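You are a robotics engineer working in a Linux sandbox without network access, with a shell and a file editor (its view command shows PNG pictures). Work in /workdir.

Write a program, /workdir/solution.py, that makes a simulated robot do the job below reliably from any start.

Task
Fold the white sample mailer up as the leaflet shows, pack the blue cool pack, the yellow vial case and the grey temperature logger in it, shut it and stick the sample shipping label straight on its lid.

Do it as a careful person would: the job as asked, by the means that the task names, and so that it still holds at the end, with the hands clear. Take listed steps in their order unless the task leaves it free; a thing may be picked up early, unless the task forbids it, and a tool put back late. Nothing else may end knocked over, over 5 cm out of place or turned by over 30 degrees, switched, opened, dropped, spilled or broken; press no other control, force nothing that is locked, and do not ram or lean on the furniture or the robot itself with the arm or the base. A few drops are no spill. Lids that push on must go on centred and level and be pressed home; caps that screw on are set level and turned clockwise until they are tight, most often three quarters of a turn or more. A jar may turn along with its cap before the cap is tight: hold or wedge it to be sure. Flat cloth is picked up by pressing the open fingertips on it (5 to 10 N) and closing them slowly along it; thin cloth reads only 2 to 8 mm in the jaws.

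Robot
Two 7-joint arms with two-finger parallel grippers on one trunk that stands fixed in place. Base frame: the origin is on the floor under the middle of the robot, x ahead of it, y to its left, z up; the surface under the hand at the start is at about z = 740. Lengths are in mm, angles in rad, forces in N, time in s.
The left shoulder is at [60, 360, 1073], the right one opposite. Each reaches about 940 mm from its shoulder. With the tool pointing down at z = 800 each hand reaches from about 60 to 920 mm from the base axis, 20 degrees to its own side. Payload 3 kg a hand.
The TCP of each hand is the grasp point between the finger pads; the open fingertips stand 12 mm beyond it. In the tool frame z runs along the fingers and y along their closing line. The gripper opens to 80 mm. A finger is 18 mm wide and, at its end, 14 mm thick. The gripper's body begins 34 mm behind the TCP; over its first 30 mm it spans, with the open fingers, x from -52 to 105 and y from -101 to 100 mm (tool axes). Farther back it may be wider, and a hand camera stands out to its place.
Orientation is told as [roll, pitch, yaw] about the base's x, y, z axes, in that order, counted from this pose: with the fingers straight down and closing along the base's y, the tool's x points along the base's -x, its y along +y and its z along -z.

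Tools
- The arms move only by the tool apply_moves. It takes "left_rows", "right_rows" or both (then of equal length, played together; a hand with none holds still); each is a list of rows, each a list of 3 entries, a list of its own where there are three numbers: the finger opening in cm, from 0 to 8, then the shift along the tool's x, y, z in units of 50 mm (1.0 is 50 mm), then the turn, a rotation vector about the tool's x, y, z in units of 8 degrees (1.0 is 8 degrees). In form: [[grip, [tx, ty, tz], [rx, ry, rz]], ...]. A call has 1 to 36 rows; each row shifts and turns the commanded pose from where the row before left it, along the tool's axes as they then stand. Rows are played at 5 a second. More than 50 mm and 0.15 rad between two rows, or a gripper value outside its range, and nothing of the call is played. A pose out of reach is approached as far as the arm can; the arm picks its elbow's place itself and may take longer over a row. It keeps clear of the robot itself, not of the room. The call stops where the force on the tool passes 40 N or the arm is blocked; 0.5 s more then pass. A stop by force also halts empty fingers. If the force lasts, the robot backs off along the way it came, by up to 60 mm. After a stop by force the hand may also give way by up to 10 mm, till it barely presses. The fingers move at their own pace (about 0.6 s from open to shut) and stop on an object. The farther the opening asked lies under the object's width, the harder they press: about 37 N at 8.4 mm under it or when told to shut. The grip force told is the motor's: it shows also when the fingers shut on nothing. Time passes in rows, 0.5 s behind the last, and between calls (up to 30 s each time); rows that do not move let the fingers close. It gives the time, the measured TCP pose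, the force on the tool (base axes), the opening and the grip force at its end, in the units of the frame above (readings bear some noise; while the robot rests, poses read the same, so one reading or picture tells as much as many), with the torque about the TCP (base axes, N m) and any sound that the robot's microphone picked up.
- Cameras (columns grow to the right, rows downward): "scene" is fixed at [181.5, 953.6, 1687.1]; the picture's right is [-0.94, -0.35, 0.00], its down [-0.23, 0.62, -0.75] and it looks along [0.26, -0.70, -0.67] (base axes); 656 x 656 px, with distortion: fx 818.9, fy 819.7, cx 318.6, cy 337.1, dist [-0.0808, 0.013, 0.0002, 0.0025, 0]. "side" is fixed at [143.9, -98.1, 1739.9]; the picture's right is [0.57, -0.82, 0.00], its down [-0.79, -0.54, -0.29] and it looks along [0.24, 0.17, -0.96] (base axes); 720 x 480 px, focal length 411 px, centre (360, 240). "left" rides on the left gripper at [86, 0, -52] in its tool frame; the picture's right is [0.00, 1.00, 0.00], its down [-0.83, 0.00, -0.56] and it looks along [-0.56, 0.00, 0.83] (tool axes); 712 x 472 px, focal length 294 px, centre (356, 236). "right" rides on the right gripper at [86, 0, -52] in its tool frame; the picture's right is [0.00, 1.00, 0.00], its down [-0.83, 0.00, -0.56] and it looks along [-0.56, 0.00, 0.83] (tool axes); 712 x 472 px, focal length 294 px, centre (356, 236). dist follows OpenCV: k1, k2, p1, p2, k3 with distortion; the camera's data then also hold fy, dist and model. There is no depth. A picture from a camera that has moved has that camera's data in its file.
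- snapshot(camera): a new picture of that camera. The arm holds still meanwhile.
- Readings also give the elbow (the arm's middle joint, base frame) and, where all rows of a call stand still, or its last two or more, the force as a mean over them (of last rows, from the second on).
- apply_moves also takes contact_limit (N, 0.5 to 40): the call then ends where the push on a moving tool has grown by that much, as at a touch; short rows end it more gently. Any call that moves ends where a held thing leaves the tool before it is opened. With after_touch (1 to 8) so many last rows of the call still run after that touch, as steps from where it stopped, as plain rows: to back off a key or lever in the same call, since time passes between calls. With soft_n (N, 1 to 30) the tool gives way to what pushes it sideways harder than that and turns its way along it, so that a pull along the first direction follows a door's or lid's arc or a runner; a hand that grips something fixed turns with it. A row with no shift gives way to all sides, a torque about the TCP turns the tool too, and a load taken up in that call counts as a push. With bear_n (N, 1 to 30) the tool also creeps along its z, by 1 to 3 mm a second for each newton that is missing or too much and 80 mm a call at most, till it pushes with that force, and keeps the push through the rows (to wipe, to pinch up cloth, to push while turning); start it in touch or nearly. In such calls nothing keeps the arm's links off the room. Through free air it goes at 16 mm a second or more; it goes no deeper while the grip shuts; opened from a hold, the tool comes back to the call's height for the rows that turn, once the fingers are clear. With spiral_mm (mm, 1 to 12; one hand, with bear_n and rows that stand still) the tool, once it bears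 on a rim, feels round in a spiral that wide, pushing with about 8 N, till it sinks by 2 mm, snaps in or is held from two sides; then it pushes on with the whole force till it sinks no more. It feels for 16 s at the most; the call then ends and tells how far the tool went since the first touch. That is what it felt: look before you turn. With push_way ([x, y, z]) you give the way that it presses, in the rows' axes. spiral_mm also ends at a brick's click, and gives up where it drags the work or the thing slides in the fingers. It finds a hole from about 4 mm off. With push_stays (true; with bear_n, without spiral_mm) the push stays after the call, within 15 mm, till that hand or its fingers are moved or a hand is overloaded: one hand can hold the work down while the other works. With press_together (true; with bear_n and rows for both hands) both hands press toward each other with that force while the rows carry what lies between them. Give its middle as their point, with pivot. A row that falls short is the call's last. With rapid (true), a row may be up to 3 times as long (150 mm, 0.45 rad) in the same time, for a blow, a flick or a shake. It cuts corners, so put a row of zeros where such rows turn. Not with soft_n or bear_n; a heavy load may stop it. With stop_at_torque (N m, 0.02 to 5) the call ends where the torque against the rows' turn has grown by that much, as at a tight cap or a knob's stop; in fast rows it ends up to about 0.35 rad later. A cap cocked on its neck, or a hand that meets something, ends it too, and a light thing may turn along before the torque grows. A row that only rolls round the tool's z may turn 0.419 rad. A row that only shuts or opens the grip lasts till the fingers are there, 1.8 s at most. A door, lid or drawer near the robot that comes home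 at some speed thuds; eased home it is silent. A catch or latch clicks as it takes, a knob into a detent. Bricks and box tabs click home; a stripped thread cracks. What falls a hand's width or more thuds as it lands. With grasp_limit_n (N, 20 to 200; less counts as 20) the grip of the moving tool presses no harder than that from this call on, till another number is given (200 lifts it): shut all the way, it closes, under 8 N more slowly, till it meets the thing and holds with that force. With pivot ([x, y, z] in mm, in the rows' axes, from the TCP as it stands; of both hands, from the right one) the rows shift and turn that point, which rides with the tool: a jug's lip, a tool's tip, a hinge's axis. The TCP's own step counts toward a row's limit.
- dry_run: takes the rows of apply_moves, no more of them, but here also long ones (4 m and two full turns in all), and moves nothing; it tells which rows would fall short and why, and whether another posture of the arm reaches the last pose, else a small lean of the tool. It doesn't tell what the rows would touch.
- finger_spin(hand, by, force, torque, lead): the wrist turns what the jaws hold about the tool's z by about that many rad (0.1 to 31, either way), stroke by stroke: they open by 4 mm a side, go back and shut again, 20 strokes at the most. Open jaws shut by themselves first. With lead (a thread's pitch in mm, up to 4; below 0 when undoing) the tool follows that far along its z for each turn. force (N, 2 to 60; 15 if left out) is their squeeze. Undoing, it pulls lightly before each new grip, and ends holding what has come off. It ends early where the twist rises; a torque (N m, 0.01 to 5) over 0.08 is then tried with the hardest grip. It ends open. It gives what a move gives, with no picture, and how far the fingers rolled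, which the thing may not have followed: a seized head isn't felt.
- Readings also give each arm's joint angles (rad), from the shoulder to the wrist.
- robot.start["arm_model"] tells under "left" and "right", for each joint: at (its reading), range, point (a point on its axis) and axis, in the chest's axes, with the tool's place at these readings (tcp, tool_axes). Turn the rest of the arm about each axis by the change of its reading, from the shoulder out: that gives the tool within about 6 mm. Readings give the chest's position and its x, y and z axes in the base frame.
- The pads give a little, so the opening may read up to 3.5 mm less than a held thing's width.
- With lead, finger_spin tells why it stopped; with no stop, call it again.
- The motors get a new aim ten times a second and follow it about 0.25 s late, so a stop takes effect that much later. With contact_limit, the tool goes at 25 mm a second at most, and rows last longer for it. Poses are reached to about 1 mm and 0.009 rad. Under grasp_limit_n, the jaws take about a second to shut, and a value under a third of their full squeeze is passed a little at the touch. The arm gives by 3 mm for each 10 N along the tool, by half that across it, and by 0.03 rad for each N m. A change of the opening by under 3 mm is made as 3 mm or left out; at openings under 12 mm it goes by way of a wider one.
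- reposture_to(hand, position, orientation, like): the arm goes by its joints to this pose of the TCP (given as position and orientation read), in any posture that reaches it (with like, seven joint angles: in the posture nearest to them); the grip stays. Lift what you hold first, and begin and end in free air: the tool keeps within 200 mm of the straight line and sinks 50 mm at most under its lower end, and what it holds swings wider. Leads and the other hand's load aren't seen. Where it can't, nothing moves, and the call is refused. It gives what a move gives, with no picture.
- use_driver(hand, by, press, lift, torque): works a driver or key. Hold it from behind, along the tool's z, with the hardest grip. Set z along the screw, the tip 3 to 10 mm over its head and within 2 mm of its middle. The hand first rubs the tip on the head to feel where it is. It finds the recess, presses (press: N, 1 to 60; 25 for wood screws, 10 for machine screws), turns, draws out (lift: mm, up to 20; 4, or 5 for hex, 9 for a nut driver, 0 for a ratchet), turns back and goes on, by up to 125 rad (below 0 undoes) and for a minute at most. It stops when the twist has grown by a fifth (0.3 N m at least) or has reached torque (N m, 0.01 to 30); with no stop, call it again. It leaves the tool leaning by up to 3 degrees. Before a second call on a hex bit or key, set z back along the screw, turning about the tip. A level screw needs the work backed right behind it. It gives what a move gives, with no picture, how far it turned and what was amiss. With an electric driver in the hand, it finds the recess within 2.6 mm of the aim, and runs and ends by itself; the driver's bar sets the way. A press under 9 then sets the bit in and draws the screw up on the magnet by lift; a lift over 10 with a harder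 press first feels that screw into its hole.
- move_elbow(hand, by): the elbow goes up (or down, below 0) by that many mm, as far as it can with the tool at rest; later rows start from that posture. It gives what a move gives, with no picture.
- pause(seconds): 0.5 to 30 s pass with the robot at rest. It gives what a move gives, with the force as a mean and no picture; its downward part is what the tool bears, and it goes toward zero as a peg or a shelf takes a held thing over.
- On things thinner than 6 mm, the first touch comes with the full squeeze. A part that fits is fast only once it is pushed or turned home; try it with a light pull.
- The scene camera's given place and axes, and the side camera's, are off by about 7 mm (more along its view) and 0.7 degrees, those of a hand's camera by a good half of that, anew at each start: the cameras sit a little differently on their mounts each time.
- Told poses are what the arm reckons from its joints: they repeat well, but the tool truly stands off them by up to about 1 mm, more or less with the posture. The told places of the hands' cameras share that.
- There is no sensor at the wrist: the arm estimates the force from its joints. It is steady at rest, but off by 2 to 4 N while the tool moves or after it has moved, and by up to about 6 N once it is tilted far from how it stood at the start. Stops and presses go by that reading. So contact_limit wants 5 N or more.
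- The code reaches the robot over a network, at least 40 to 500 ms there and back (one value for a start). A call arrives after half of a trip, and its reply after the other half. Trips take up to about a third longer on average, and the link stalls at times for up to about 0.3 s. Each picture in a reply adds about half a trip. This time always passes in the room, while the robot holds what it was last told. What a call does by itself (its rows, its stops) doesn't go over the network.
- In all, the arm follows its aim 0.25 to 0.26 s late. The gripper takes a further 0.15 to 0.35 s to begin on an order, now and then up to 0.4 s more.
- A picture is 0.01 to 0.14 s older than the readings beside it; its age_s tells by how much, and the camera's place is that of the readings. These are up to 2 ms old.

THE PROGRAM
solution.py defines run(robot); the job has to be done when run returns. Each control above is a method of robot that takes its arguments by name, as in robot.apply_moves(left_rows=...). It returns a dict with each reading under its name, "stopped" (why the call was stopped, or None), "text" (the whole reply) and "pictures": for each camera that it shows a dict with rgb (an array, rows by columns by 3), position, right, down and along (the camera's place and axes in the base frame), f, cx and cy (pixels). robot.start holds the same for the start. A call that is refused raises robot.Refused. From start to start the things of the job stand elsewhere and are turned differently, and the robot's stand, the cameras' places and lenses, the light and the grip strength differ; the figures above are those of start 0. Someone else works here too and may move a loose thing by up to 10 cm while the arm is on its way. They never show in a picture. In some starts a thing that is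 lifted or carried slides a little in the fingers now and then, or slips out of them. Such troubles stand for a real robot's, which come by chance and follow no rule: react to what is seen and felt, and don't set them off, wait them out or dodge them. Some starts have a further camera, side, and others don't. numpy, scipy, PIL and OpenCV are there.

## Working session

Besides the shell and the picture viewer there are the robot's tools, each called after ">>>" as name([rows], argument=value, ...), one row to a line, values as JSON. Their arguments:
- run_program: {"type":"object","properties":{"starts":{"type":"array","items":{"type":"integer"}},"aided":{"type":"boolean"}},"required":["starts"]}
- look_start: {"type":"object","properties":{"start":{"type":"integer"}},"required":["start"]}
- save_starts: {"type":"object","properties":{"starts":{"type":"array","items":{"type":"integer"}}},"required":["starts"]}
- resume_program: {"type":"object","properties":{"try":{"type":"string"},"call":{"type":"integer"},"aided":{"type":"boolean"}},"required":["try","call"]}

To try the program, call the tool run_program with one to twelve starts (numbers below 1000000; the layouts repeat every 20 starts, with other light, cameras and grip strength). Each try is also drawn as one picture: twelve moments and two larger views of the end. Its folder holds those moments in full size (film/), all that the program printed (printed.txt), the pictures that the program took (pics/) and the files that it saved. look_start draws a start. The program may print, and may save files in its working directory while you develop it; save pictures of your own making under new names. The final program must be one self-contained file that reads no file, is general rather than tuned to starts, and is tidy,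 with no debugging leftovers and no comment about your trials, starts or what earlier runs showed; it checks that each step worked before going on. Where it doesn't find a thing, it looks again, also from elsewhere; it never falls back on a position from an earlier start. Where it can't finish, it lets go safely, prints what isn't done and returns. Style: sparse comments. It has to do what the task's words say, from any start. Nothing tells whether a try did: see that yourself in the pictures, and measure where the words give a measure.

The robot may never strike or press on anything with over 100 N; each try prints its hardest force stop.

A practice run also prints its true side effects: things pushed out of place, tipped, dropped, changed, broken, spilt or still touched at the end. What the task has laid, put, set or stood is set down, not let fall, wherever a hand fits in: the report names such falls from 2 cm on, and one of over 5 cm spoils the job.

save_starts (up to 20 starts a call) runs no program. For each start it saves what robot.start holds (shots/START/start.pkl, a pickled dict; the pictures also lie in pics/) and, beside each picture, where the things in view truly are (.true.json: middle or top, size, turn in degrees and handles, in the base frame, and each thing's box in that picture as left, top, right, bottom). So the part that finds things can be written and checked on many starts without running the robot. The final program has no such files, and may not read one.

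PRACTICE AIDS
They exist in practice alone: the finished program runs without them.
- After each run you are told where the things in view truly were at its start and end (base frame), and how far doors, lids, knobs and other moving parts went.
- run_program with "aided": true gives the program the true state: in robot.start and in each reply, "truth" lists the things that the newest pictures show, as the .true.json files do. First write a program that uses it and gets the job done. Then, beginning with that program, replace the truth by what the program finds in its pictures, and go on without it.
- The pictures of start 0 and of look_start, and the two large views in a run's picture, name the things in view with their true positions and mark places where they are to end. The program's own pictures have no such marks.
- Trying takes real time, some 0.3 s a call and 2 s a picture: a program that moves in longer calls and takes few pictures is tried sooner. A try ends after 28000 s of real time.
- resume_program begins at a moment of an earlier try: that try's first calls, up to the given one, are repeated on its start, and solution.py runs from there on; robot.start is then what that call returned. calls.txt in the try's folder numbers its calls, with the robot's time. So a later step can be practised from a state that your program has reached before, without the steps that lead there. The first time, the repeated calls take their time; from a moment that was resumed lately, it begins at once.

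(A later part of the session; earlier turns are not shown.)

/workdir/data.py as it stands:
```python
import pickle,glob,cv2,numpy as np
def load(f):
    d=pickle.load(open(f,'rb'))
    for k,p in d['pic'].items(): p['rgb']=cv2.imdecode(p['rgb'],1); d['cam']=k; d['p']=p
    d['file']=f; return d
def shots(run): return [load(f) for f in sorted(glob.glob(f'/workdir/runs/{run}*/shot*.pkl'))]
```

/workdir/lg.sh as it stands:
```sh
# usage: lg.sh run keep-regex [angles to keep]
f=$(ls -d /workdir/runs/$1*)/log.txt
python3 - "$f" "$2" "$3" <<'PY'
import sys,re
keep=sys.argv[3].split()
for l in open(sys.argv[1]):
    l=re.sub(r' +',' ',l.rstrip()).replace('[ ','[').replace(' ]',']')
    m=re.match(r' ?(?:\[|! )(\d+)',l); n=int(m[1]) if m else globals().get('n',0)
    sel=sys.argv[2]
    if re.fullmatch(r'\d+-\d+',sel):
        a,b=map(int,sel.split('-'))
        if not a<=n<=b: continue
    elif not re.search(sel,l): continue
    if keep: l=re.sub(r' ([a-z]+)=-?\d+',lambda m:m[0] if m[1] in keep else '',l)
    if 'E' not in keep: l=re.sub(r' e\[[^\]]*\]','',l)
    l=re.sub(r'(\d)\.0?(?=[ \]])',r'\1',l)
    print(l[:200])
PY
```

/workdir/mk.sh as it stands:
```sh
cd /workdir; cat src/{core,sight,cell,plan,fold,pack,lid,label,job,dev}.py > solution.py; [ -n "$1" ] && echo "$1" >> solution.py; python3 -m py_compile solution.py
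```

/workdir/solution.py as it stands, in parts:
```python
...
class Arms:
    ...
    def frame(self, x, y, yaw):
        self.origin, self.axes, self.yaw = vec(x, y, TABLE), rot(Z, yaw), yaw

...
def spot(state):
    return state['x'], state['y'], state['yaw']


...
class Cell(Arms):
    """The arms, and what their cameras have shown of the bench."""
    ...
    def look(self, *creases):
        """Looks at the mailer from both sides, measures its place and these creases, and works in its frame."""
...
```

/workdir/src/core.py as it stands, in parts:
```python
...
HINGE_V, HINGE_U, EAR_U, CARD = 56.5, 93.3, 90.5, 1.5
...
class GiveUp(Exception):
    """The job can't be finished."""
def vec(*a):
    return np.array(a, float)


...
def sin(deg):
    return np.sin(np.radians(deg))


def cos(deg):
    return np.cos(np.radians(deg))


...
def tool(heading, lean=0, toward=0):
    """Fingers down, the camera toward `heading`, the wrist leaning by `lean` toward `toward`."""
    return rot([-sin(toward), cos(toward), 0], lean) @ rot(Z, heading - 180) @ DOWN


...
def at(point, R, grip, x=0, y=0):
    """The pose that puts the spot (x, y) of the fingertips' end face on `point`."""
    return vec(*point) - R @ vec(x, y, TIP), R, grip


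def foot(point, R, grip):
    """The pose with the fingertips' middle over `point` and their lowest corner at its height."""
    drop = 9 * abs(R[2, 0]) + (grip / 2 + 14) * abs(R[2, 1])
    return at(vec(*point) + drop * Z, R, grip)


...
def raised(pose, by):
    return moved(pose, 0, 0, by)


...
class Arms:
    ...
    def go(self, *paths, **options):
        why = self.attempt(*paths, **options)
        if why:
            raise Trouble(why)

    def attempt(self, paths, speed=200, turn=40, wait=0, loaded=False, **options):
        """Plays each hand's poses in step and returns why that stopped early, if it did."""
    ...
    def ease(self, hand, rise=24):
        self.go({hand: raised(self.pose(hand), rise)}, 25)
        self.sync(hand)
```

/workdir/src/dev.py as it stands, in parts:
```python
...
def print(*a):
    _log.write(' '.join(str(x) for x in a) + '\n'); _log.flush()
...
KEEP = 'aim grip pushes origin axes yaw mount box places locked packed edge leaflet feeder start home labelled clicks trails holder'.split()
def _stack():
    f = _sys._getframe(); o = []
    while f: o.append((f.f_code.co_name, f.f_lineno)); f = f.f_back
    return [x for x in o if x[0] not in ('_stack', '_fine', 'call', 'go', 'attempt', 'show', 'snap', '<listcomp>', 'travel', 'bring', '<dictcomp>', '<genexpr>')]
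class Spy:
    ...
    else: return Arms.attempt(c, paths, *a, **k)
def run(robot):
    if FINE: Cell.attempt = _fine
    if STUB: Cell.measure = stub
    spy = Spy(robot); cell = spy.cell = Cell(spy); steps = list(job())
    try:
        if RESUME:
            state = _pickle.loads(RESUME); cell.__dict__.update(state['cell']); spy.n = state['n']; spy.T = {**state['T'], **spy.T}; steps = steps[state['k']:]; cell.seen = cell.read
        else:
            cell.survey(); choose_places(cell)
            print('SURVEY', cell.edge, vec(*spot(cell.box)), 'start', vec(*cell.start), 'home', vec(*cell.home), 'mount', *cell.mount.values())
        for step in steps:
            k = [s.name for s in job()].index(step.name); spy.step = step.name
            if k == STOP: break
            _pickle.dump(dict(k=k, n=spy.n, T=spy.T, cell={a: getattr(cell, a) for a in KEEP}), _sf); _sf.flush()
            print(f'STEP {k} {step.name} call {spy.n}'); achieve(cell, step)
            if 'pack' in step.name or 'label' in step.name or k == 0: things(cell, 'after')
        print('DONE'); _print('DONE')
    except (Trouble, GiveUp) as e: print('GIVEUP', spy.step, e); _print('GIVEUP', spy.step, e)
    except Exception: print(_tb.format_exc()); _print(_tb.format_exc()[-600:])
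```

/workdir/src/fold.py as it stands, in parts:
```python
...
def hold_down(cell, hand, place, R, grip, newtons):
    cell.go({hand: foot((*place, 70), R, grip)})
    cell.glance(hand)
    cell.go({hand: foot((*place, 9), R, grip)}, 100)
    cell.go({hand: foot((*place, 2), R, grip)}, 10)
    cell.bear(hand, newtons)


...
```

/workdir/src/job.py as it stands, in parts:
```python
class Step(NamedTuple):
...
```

```bash
cd /workdir && cat > exp.py <<'EOF'
STOP=2
def slide_blank(c): pass
def fold_front(cell):
    def under(v, z): return at((44, v, z), tool(90, 15, -90), 0, x=9)
    def pushing(a):
        lean=42
        rim = vec(44, -HINGE_V - 57 * cos(a) - CARD * sin(a), CARD + 57 * sin(a) - CARD * cos(a))
        return at(rim + 22 * vec(0, sin(lean), -cos(lean)), tool(90, lean, -90), 0, x=9)
    cell.go({'right': at((200, -20, 170), tool(90), 0), 'left': at((-170, 30, 170), tool(90), 80)})
    cell.go({'right': [under(-100, 90), under(-121, 50), under(-121, 10), under(-116, -14), under(-112, -27), raised(pushing(0), -8)]}, 100)
    R=tool(90, 22, 90)
    for mode in ('bear','pos'):
        print('MODE',mode)
        if mode=='bear': hold_down(cell, 'left', (-25, 5), R, 80, 22)
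        else: cell.go({'left':foot((-25,5,-6),R,80)},10)
        for k in range(5):
            why=cell.attempt({'right': [pushing(a) for a in (0,6,12,18)]}, 25)
            if why: print(cell.read['text'][:900].replace('\n',' / '))
            why=cell.attempt({'right': [pushing(a) for a in (6,0)]+[raised(pushing(0), -8)]}, 25)
        cell.ease('left')
    raise GiveUp('end')
def job():
    yield Step('a',None,lambda c:True)
    yield Step('folding the front wall', fold_front, lambda c:False,(),None,1)
EOF
grep -n "= box" runs/058_start3/log.txt | head -3; ./lg.sh 058_start3 52-57 x | cut -c1-60; bash mk.sh "$(cat exp.py)"; python3 - <<'EOF'
import pickle
f=open('/workdir/runs/058_start3/states.pkl','rb')
s=pickle.load(f); s=pickle.load(f)
import sys; sys.path.insert(0,'/workdir')
from data import *
d=[d for d in shots('058_start3')[:40] if d['stack'][0]=='look' and int(d['file'][-8:-4])<58][-1]
print(d['file'],d['box'],d['truth']['white sample mailer'])
EOF
```

```text
35:  = box [574. -62. -72.] 
44:  = box [544.   0. -89.] 
88:  = box [544.  -1. -89.] front=1
[52 slide_blank:785] l[-160.3 70.5 14.8] F[0 -2 1] g0 r[160.
[53 slide_blank:786] l[-160.5 70.3 165.1] F[1 0 1] g0 r[160.
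[54 look:645] l[-139 -21.2 211.4] F[0 -1 1] g80 r[139.2 -21.
 = box [544 0 -89]
[57 fold_front:859] l[-170.2 29.9 181.5] F[2 -2 2] g80 r[200
/workdir/runs/058_start3/shot0056.pkl {'x': np.float64(542.9238925609982), 'y': 0, 'yaw': np.float64(-90.0), 'front': 0.0, 'back': -0.0, 'lid': -0.0, 'tuck': -0.0, 'left front ear': -0.0, 'left back ear': 0.0, 'left wall': -0.0, 'left top': 0.0, 'left inner': 0.0, 'left wing': 0.0, 'right front ear': -0.0, 'right back ear': 0.0, 'right wall': -0.0, 'right top': 0.0, 'right inner': 0.0, 'right wing': 0.0} {'name': 'white sample mailer', 'centre': [544.0, 0.0, 742.0], 'size': [186.0, 113.0, 3.0], 'yaw': -89.0, 'tilt': 0, 'foot_top_z': [740.0, 743.0]}
```

```bash
cd /workdir && cat > res.py <<'EOF'
# res.py RUN sK : resume at step K ; res.py RUN N : resume at the last look that ends at or before call N
import sys,pickle,glob,numpy as np
from data import load
d=glob.glob(f'runs/{sys.argv[1]}*')[0]; f=open(d+'/states.pkl','rb'); S=[]
try:
    while True: S.append(pickle.load(f))
except EOFError: pass
a=sys.argv[2]
if a[0]=='s': s=next(s for s in S if s['k']==int(a[1:]))
else:
    s=[s for s in S if s['n']<=int(a)][-1]
    if len(sys.argv)>3:
        z=load(f'{d}/shot{int(a):04d}.pkl'); m=z['truth']['white sample mailer']; s['n']=int(a); s['cell']['box']={**z['box'],'x':m['centre'][0],'y':m['centre'][1],'yaw':m['yaw']}; s['T']=z['truth']
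        for k in ('aim','grip'): s['cell'].pop(k)
        s['reframe']=1
open('solution.py','a').write(f'\nRESUME={pickle.dumps(s)!r}\n'); print('resume at call',s['n'])
EOF
python3 - <<'EOF'
f=open('/workdir/src/dev.py').read()
f=f.replace("cell.seen = cell.read","cell.seen = cell.read\n            if 'reframe' in state: cell.frame(*spot(cell.box))")
f=f.replace("""            _pickle.dump(dict(k=k, n=spy.n, T=spy.T, cell={a: getattr(cell, a) for a in KEEP}), _sf); _sf.flush()
""","""            spy.k = k; keep(cell)
""")
f=f.replace("def run(robot):","""def keep(cell):
    spy = cell.robot; _pickle.dump(dict(k=spy.k, n=spy.n, T=spy.T, cell={a: getattr(cell, a) for a in KEEP}), _sf); _sf.flush()
def _look(c, *creases, look=Cell.look): look(c, *creases); keep(c)
Cell.look = _look
def run(robot):""",1)
f=f.replace("('_stack', '_fine',","('_stack', '_fine', '_look',")
open('/workdir/src/dev.py','w').write(f)
EOF
bash mk.sh "$(cat exp.py)"; python3 res.py 058_start3 56 x
```

```text
resume at call 56
```

>>> resume_program(try="058_start3", call=56, aided=true)

```text
start 3: the program ran to its end; ended at 194 s after 30 calls; force stops 0; side effects: none; picture: runs/059_start3/film.png
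truly, at the start (base frame, mm): white sample mailer middle [574.0, -62.0, 741.0], turned -72.0 degrees; blue cool pack middle [537.0, 258.0, 748.0], turned -130.0 degrees; white sample mailer inside top [578.0, -61.0, 743.0], turned -72.0 degrees; yellow vial case middle [781.0, 265.0, 749.0], turned 170.0 degrees; grey temperature logger middle [543.0, -330.0, 748.0], turned -169.0 degrees; sample shipping label middle [709.0, -341.0, 815.0], turned -67.0 degrees; white sample mailer left lid wing middle [703.0, 90.0, 741.0], turned to 0.0 degrees (shut 90.0, open 0.0); white sample mailer left back ear middle [618.0, 74.0, 741.0], turned to 0.0 degrees (shut 90.0, open 0.0); white sample mailer right front ear middle [531.0, -197.0, 741.0], turned to -0.0 degrees (shut 90.0, open 0.0); white sample mailer left inner wall middle [515.0, 115.0, 741.0], turned to 0.0 degrees (shut 90.0, open 0.0); white sample mailer left wall top middle [525.0, 85.0, 741.0], turned to 0.0 degrees (shut 90.0, open 0.0); white sample mailer right inner wall middle [633.0, -239.0, 741.0], turned to 0.0 degrees (shut 90.0, open 0.0); white sample mailer right wall top middle [623.0, -209.0, 741.0], turned to 0.0 degrees (shut 90.0, open 0.0); white sample mailer right outer wall middle [613.0, -178.0, 741.0], turned to -0.0 degrees (shut 90.0, open 0.0); white sample mailer left outer wall middle [536.0, 54.0, 741.0], turned to -0.0 degrees (shut 90.0, open 0.0); white sample mailer lid middle [735.0, -8.0, 741.0], turned to -0.0 degrees (shut 90.0, open 0.0)
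truly, at the end (base frame, mm): white sample mailer middle [547.0, -1.0, 742.0], turned -88.0 degrees; blue cool pack middle [534.0, 378.0, 748.0], turned -130.0 degrees; white sample mailer inside top [551.0, -1.0, 743.0], turned -88.0 degrees; yellow vial case middle [775.0, 279.0, 749.0], turned 171.0 degrees; grey temperature logger middle [543.0, -330.0, 748.0], turned -169.0 degrees; sample shipping label middle [709.0, -341.0, 815.0], turned -67.0 degrees; white sample mailer front wall middle [462.0, -4.0, 743.0], turned to 2.8 degrees (shut 90.0, open 0.0); white sample mailer right front ear middle [467.0, -119.0, 743.0], turned to 0.0 degrees (shut 90.0, open 0.0); white sample mailer back wall middle [633.0, 2.0, 742.0], turned to -0.0 degrees (shut 90.0, open 0.0); white sample mailer left outer wall middle [543.0, 121.0, 742.0], turned to 0.0 degrees (shut 90.0, open 0.0); white sample mailer left back ear middle [627.0, 116.0, 742.0], turned to 0.1 degrees (shut 90.0, open 0.0); white sample mailer left front ear middle [459.0, 111.0, 743.0], turned to 0.0 degrees (shut 90.0, open 0.0); white sample mailer left wall top middle [542.0, 154.0, 742.0], turned to 0.0 degrees (shut 90.0, open 0.0); white sample mailer right outer wall middle [551.0, -124.0, 742.0], turned to 0.0 degrees (shut 90.0, open 0.0); white sample mailer right back ear middle [635.0, -113.0, 742.0], turned to 0.0 degrees (shut 90.0, open 0.0); white sample mailer left inner wall middle [541.0, 185.0, 742.0], turned to 0.0 degrees (shut 90.0, open 0.0)
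truly, parts that move: white sample mailer left lid wing turns from 90 (shut) to 0 (open) degrees: 0 at the start, 0 to 0 on the way, 0 at the end; white sample mailer left back ear turns from 90 (shut) to 0 (open) degrees: 0 at the start, 0 to 0.2 on the way, 0.1 at the end; white sample mailer right front ear turns from 90 (shut) to 0 (open) degrees: -0 at the start, -0 to -0 on the way, 0 at the end; white sample mailer left inner wall turns from 90 (shut) to 0 (open) degrees: 0 at the start, 0 to 0 on the way, 0 at the end; white sample mailer left wall top turns from 90 (shut) to 0 (open) degrees: 0 at the start, 0 to 0 on the way, 0 at the end; white sample mailer right inner wall turns from 90 (shut) to 0 (open) degrees: 0 at the start, 0 to 0 on the way, 0 at the end; white sample mailer right wall top turns from 90 (shut) to 0 (open) degrees: 0 at the start, 0 to 0 on the way, 0 at the end; white sample mailer right outer wall turns from 90 (shut) to 0 (open) degrees: -0 at the start, -0 to -0 on the way, 0 at the end
GIVEUP folding the front wall end
```

```bash
cd /workdir && ./lg.sh 059 62-99 "fw bw" | cut -c1-150; grep -m1 "clock" runs/059*/log.txt | cut -c1-900
```

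```text
[62 hold_down:804] l[-25.9 10.5 17.5] F[0 -1 0] g80 | box [0 0 1] y0 t0
[63 bear:265] l[-25.3 10.8 17] F[-5 -7 21] g80 | box [1 -0 1] y0 t0
[64 fold_front:1496] l[-24.8 12.3 17] F[-4 -5 21] g80 r[44.3 -112.6 3.8] F[0 -3 -1] g0 | box [1 2 1] y0 t0 fw=15
[65 fold_front:1498] l[-24.8 12.3 17] F[-3 -5 21] g80 Jr6:0.12 r[44 -114.8 -21.3] F[0 1 1] g0 | box [1 2 1] y0 t0 fw=2
[66 fold_front:1496] l[-24.7 12.5 17] F[-3 -4 21] g80 r[43.8 -113.4 3.8] F[0 -4 -1] g0 | box [1 2 1] y0 t0 fw=14
[67 fold_front:1498] l[-24.7 12.6 17] F[-3 -4 21] g80 Jr6:0.12 r[44.1 -114.2 -21.1] F[-2 -1 2] g0 | box [1 2 1] y0 t0 fw=2
[68 fold_front:1496] l[-24.6 12.7 17] F[-4 -4 23] g80 r[44 -113.1 4.3] F[-4 -4 0] g0 | box [2 2 1] y1 t0 fw=14
[69 fold_front:1498] l[-24.6 12.7 17] F[-4 -4 23] g80 Jr6:0.12 r[44.1 -114.5 -21.3] F[-2 0 2] g0 | box [2.1 3 1] y1 t0 fw=3
[70 fold_front:1496] l[-24.5 12.8 17] F[-4 -4 23] g80 r[44.1 -113.2 4.1] F[-2 -5 -1] g0 | box [2.1 3 1] y1 t0 fw=14
[71 fold_front:1498] l[-24.3 12.9 16.9] F[-3 -3 22] g80 Jr6:0.12 r[43.9 -114.9 -21.3] F[-1 -3 2] g0 | box [2.1 3 1] y1 t0 fw=3
[72 fold_front:1496] l[-24.3 12.9 16.9] F[-4 -3 22] g80 r[44 -113.3 3.7] F[0 -5 0] g0 | box [2.1 3 1] y1 t0 fw=14
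[73 fold_front:1498] l[-24.3 12.9 16.9] F[-3 -3 22] g80 r[43.9 -114.3 -21.6] F[-2 -1 2] g0 | box [2.1 3 1] y1 t0 fw=3
[74 ease:269] l[-25.6 9.6 30.3] F[-1 1 -3] g80 | box [1 1 1] y1 t0 fw=3
MODE pos
[75 fold_front:1494] l[-24.1 10.5 16.9] F[-3 -4 19] g80 | box [1 2 1] y1 t0 fw=3
[76 fold_front:1496] l[-24 11.5 16.9] F[-1 -2 18] g80 r[44.1 -112.7 4.2] F[-1 -1 -3] g0 | box [1.1 3 1] y1 t0 fw=14
[77 fold_front:1498] l[-24 11.6 16.9] F[-1 -2 18] g80 r[44.1 -114.2 -21.3] F[-2 1 4] g0 | box [1.1 3 1] y1 t0 fw=2
[78 fold_front:1496] l[-23.9 11.8 16.9] F[-1 -1 18] g80 r[43.9 -112.6 4] F[-2 -5 0] g0 | box [2.1 4 1] y1 t0 fw=13
[79 fold_front:1498] l[-23.9 11.8 16.9] F[-1 -1 18] g80 r[43.9 -114.4 -21.2] F[-1 0 1] g0 | box [2.1 4 1] y1 t0 fw=3
[80 fold_front:1496] l[-24 12 17] F[-1 0 17] g80 r[43.7 -112.5 3.9] F[-1 -3 -1] g0 | box [2.1 4 1] y1 t0 fw=13
[81 fold_front:1498] l[-24 12 17] F[-1 0 17] g80 r[43.9 -114.5 -21] F[-3 0 2] g0 | box [2.1 4 1] y1 t0 fw=3
[82 fold_front:1496] l[-24 12.1 17] F[0 0 17] g80 r[44 -112.8 4.5] F[0 -2 -1] g0 | box [2.1 4 1] y1 t0 fw=13
[83 fold_front:1498] l[-24 12.1 17] F[0 0 17] g80 r[43.7 -114.3 -21.3] F[-2 -1 3] g0 | box [2.1 4 1] y1 t0 fw=3
[84 fold_front:1496] l[-23.9 12.1 17] F[0 0 17] g80 r[43.7 -113 3.9] F[-3 -4 -1] g0 | box [2.1 4 1] y1 t0 fw=12
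[85 fold_front:1498] l[-23.9 12.2 17] F[0 0 17] g80 Jr6:0.12 r[44.2 -114.5 -21.3] F[-2 -1 3] g0 | box [2.1 4 1] y1 t0 fw=3
[86 ease:269] l[-24.6 9.4 33.5] F[1 0 -1] g80 | box [1.1 3 2] y1 t0 fw=3
GIVEUP folding the front wall end
```

```bash
cd /workdir && grep -l "passed its limit" runs/0[0-5]*/log.txt | head -40 | tr '\n' ' '; echo; for r in 045_start14 045_start17 046_start31 046_start51; do grep -A1 "passed its limit" runs/$r/log.txt | sed 's/  */ /g' | cut -c1-170 | head -6; done; grep -n "def fold_front" -A22 old/src_046/*.py | grep -v '^--' | cut -d- -f3- | cut -c1-170 | head -30; grep -n "def hold_down" -A10 old/src_046/*.py | cut -d- -f3- | cut -c1-170
```

```text
runs/009_start17/log.txt runs/010_start17/log.txt runs/011_start17/log.txt runs/012_start17/log.txt runs/013_start17/log.txt runs/016_start15/log.txt runs/018_start15/log.txt runs/020_start15/log.txt runs/021_start15/log.txt runs/027_start11/log.txt runs/032_start11/log.txt runs/036_start11/log.txt runs/038_start11/log.txt runs/040_start11/log.txt runs/045_start11/log.txt runs/045_start14/log.txt runs/045_start31/log.txt runs/046_start31/log.txt runs/046_start51/log.txt runs/055_start11/log.txt runs/055_start3/log.txt runs/058_start11/log.txt runs/058_start3/log.txt 
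 ! 29 stopped in row 3 (right hand): the force on the tool passed its limit at 40 N 
[29 t=42 TROUBLE stopped in row 3 (right hand): the force] r[ 20.8 -35. 57.9] e[0. 0. 0.] F[ 1 1 -3] g0 | box [0. 0. 2.] y0.0 t0 
 ! 25 stopped in row 2 (right hand): the force on the tool passed its limit at 40 N 
[25 t=48 TROUBLE stopped in row 2 (right hand): the force] l[ -44.7 -107.1 -22.7] e[0. 0. 0.] F[0 0 1] g0 | box [-1. 2. 1.] y0.0 t0 fw=1
 ! 139 stopped in row 4 (right hand): the force on the tool passed its limit at 40 N 
[139 t=340 (10, 16, 18)] r[87.5 -5.4 31.4] e[0. 0. 0.] F[ 1 -2 0] g20 | box [2. 1. 2.] y0.0 t0 bw=79 fw=90 lbe=84 lfe=85 rbe=89 rfe=90 riw=116 row=90 rwt=49
old/src_046/fold.py:64:def fold_front(b):
    H, R = tool(90, 22, 90), tool(90, 42, -90)
    P = lambda a: against(vec(-44, -HINGE_V - 36 * cos(a), CARD + 36 * sin(a)), vec(0, -sin(a), -cos(a)), R, overlap=22)
    low = lambda v, z: at((-44, v, z), R, 0, x=9)
    b.go({'left': at((-200, 0, 170), tool(90), 0), 'right': at((170, 30, 170), tool(90), 80)}); true_frame(b, 'left')
    b.go({'left': [low(-115, 100), low(-120, 10), low(-112, -28), low(-95, -28)]}, 120); show(b)
    b.go({'right': at((60, 30, 70), H, 80)})
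    hold(b, 'right', (25, 15), H, 80)
    for A in ((0, 10, 20), (30, 45, 60), (75, 90, 105), (120, 128), (139,)):
        b.go({'left': [P(a) for a in A]}, 30); show(b, A[-1])
    b.robot.pause(seconds=9); show(b)
    b.go({'left': [P(a) for a in (115, 95, 70)] + [at((-120, -100, 110), R, 0)]}, 60); show(b, 'rest')
    unhold(b, 'right', 30)


def pinch_pose(h, wall, grip, u=58):
    pose = vec(SIDE[h] * u, -HINGE_V, 48), sided(h, 0, 27, 0), grip
    return turned(pose, vec(0, -HINGE_V, CARD), X, 90 - wall)


def pinch(b, h, wall=80):
    b.go({h: moved(pinch_pose(h, wall, 40), 0, -35, 90)}); true_frame(b, h)
    wall = ang(b, 'front wall')
```

```bash
cd /workdir && ./lg.sh 058_start11 52-66 x | cut -c1-140; grep -h "limit" runs/058_start3/calls.txt runs/058_start11/calls.txt | head -5 | cut -c1-300; sed -n 62,66p runs/058_start3/calls.txt | cut -c1-200
```

```text
[52 back_out:248] l[-189.7 -95.7 14.8] F[-6 -5 6] g0 r[112.9 55.9 15.4] F[7 0 3] g0 | box [-38.8 -15.4 2] y2 t0
[53 back_out:248] l[-193.8 -87 14.7] F[-1 -3 4] g0 r[113.1 56 15.5] F[7 -1 2] g0 | box [-41.1 -11.6 2] y1 t0
[54 back_out:248] l[-186.2 -82.4 15.1] F[-18 -8 10] g0 r[117 57.4 15.3] F[14 5 4] g0 | box [-35.4 -8.1 1] y0 t0
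 ! 55 stopped in row 2 (left hand): the force on the tool passed its limit at 41 N
[55 back_out:248] l[-182 -78.4 17.4] F[-4 -1 10] g2 | box [-41.5 -18.7 2] y3 t0
[56 restore:230] r[114.9 56.4 15.4] F[6 2 3] g0 | box [-42.4 -19.8 2] y3 t0
[57 retreat:665] l[-182.2 -77.7 18.5] F[-3 1 6] g15 r[114.7 56.2 15.4] F[6 2 3] g0 | box [-35.6 -18.2 2] y3 t0
[58 retreat:666] l[-172.4 -69.6 74.2] F[-1 0 -1] g16 r[114.6 56.1 15.4] F[5 2 4] g0 | box [-36.5 -18.3 2] y3 t0
[59 retreat:667] l[-173 -70.4 198.8] F[0 0 1] g16 r[114.6 56.1 15.4] F[5 2 3] g0 | box [-36.5 -18.3 2] y3 t0
[60 back_out:248] r[113.3 54.8 15.1] F[7 4 7] g0 | box [-37.5 -19.3 2] y3 t0
[61 back_out:248] r[116.2 46 15.3] F[1 5 4] g0 | box [-38.2 -22.4 2] y2 t0
[62 back_out:248] r[128.5 49.8 15.4] F[-1 -6 9] g0 | box [-38.2 -22.4 2] y2 t0
[63 back_out:248] r[142.2 57.2 15.3] F[-1 -6 9] g0 | box [-38.2 -22.4 2] y2 t0
 ! 64 stopped in row 2 (right hand): the force on the tool passed its limit at 40 N
[64 back_out:248] r[150.4 61.2 15.3] F[2 1 3] g0 | box [-38.2 -22.4 2] y2 t0
[65 restore:230] l[-172.5 -68.7 200.3] F[0 0 2] g16 | box [-38.2 -22.4 2] y2 t0
[66 retreat:665] r[149.2 60.9 16.4] F[3 2 4] g16 | box [-38.2 -22.4 2] y2 t0
62 137.3 s apply_moves
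63 139.9 s apply_moves
64 141.8 s apply_moves
65 144.6 s apply_moves
66 145.6 s apply_moves
```

```bash
cd /workdir && head -c 1500 fitarm.py; cat > solution.py <<'EOF'
def run(robot):
    for h in ('left','right'): print(h, robot.start[h+'_joint angles'], robot.start[h+'_position'], robot.start[h+'_elbow'])
EOF
```

```text
from ik import *
import json,pickle
from scipy.optimize import least_squares
def frames(h,p,R):
    q,_=reach(h,np.array(p),np.array(R));P,Q,J=fk(h,q)
    w=J[4][1]+C;a5,a6,a7=J[4][0],J[5][0],J[6][0]
    return [(P,Q),(w,np.array([np.cross(a6,a7),a6,a7]).T),(w,np.array([np.cross(a6,a5),a6,a5]).T)]
L=np.array([0,0,0,0,0,0,1,1,1,2,2,2])
x0=np.array([[0,0,-10,25],[0,70,-65,40],[0,-70,-65,40],[90,0,-60,30],[0,0,-130,55],[0,0,-70,40],[88,0,0,55],[88,0,-50,55],[0,0,0,65],[0,50,0,65],[0,-50,0,65],[0,0,-100,60]],float)
def pack(K):
    return [np.array([[k[s][l][i] for l in L] for k in K]) for s in (0,1) for i in (0,1)]
def gap(x,T):
    x=x.reshape(-1,4);A=T[0]+np.einsum('kjab,jb->kja',T[1],x[:,:3]);B=T[2]+np.einsum('kjab,jb->kja',T[3],x[:,:3])
    return (np.linalg.norm(A[:,:,None]-B[:,None],axis=-1)-x[:,3,None]-x[:,3]).min((1,2))
if __name__=='__main__':
    D=[d for d in json.load(open('dry.json')) if 'other' in d['why'] and d['short'] and float(d['short'])<24]
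    T=pack([(frames('left',*d['left']),frames('right',np.array(d['right'][0])-vec(0,float(d['short']),0),d['right'][1])) for d in D])
    f=lambda x:np.r_[gap(x,T),0.06*(x-x0.ravel())]
    best=min((least_squares(f,x0.ravel()+np.random.default_rng(k).normal(0,12,x0.size),loss='soft_l1',f_scale=4,max_nfev=60) for k in range(16)),key=lambda s:s.cost)
    print(best.x.reshape(-1,4).round().tolist(),np.percentile(gap(best.x,T),[2,10,50,90,98]));np.save('arm.npy',best.x)
```

>>> resume_program(try="058_start4", call=106, aided=true)

```text
start 4: the program ran to its end; ended at 213 s after 0 calls; force stops 0; side effects: wm box front is still touched; wm box back is still touched; wm box left back ear is still touched; picture: runs/060_start4/film.png
truly, at the start (base frame, mm): white sample mailer middle [574.0, 122.0, 741.0], turned -81.0 degrees; blue cool pack middle [521.0, 375.0, 748.0], turned -79.0 degrees; white sample mailer inside top [578.0, 123.0, 743.0], turned -81.0 degrees; yellow vial case middle [676.0, 420.0, 749.0], turned -104.0 degrees; grey temperature logger middle [626.0, -238.0, 748.0], turned 97.0 degrees; sample shipping label middle [699.0, -197.0, 815.0], turned -102.0 degrees; white sample mailer left front ear middle [472.0, 222.0, 741.0], turned to -0.0 degrees (shut 90.0, open 0.0); white sample mailer left inner wall middle [544.0, 307.0, 741.0], turned to -0.0 degrees (shut 90.0, open 0.0); white sample mailer left wall top middle [549.0, 275.0, 741.0], turned to -0.0 degrees (shut 90.0, open 0.0); white sample mailer left outer wall middle [554.0, 243.0, 741.0], turned to -0.0 degrees (shut 90.0, open 0.0); label feeder middle [741.0, -206.0, 777.0], turned -102.0 degrees; white sample mailer left back ear middle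 [639.0, 249.0, 741.0], turned to 0.0 degrees (shut 90.0, open 0.0); white sample mailer right inner wall middle [603.0, -62.0, 741.0], turned to 0.0 degrees (shut 90.0, open 0.0); white sample mailer front wall middle [490.0, 109.0, 741.0], turned to 0.0 degrees (shut 90.0, open 0.0); white sample mailer right wall top middle [598.0, -30.0, 741.0], turned to 0.0 degrees (shut 90.0, open 0.0); white sample mailer right outer wall middle [593.0, 2.0, 741.0], turned to -0.0 degrees (shut 90.0, open 0.0)
truly, at the end (base frame, mm): white sample mailer middle [521.0, 113.0, 790.0], turned -87.0 degrees; blue cool pack middle [765.0, 418.0, 748.0], turned -79.0 degrees; white sample mailer inside top [525.0, 113.0, 788.0], turned -87.0 degrees; yellow vial case middle [666.0, 480.0, 749.0], turned -104.0 degrees; grey temperature logger middle [628.0, -319.0, 748.0], turned 96.0 degrees; sample shipping label middle [699.0, -197.0, 815.0], turned -102.0 degrees; white sample mailer left back ear middle [579.0, 231.0, 744.0], turned to 0.5 degrees (shut 90.0, open 0.0); white sample mailer right front ear middle [504.0, -3.0, 859.0], turned to 0.1 degrees (shut 90.0, open 0.0); white sample mailer front wall middle [497.0, 112.0, 858.0], turned to 69.0 degrees (shut 90.0, open 0.0); white sample mailer left lid wing middle [665.0, 224.0, 742.0], turned to 0.8 degrees (shut 90.0, open 0.0); white sample mailer back wall middle [587.0, 116.0, 745.0], turned to 43.4 degrees (shut 90.0, open 0.0); white sample mailer left outer wall middle [514.0, 235.0, 789.0], turned to 0.0 degrees (shut 90.0, open 0.0); white sample mailer lid middle [670.0, 121.0, 742.0], turned to 5.6 degrees (shut 90.0, open 0.0); white sample mailer right outer wall middle [528.0, -9.0, 792.0], turned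 to 0.0 degrees (shut 90.0, open 0.0); white sample mailer left wall top middle [512.0, 267.0, 789.0], turned to 0.0 degrees (shut 90.0, open 0.0); white sample mailer right wall top middle [530.0, -42.0, 792.0], turned to 0.0 degrees (shut 90.0, open 0.0)
truly, parts that move: white sample mailer left front ear turns from 90 (shut) to 0 (open) degrees: -0 at the start, -0 to -0 on the way, 0 at the end; white sample mailer left inner wall turns from 90 (shut) to 0 (open) degrees: -0 at the start, -0 to -0 on the way, 0 at the end; white sample mailer left wall top turns from 90 (shut) to 0 (open) degrees: -0 at the start, -0 to -0 on the way, 0 at the end; white sample mailer left outer wall turns from 90 (shut) to 0 (open) degrees: -0 at the start, -0 to -0 on the way, 0 at the end; white sample mailer left back ear turns from 90 (shut) to 0 (open) degrees: 0 at the start, 0 to 0.5 on the way, 0.5 at the end; white sample mailer right inner wall turns from 90 (shut) to 0 (open) degrees: 0 at the start, 0 to 0 on the way, 0 at the end; white sample mailer front wall turns from 90 (shut) to 0 (open) degrees: 0 at the start, 0 to 133.2 on the way, 69 at the end; white sample mailer right wall top turns from 90 (shut) to 0 (open) degrees: 0 at the start, 0 to 0 on the way, 0 at the end
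left [0.792, 0.846, -0.578, 1.787, 0.621, 1.089, -3.238] [599.7, 195.3, 758.4] [290.2, 190.0, 1231.4]
right [0.379, 0.55, 0.243, 1.878, 0.632, 0.965, -1.337] [509.2, 54.1, 875.3] [270.0, -255.2, 1301.0]
```

```bash
cd /workdir; wc -l src/*.py; cat mk.sh; ls; ls runs 2>/dev/null | tail -20
```

```text
   97 src/cell.py
  270 src/core.py
   92 src/dev.py
  217 src/fold.py
   65 src/job.py
   55 src/label.py
   92 src/lid.py
  164 src/pack.py
  126 src/plan.py
  301 src/sight.py
 1479 total
cd /workdir; cat src/{core,sight,cell,plan,fold,pack,lid,label,job,dev}.py > solution.py; [ -n "$1" ] && echo "$1" >> solution.py; python3 -m py_compile solution.py
__pycache__
arm.npy
arm.py
data.py
dry.json
e1.py
e2.py
e3.py
e4.py
eng.py
env.py
exp.py
f1.py
f2.py
f3.py
fake.py
fitarm.py
g1.py
g2.py
geo.py
ik.py
last.sh
lay.py
leaf.py
lg.sh
lib0.py
lid.sh
mk.sh
mont.py
old
pics
probe.py
probe2.py
r.py
r_full.py
r_lid.py
r_shut.py
rect.py
res.py
runs
shots
solution.py
src
start0
sum.sh
summ.py
t1.py
t2.py
t3.py
t4.py
t5.py
top.py
v
051_start4
051_start7
051_start9
052_start3
053_start3
054_start3
055_start0
055_start11
055_start3
055_start7
056_start11
057_start11
058_start0
058_start11
058_start12
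058_start3
058_start4
058_start7
059_start3
060_start4
```

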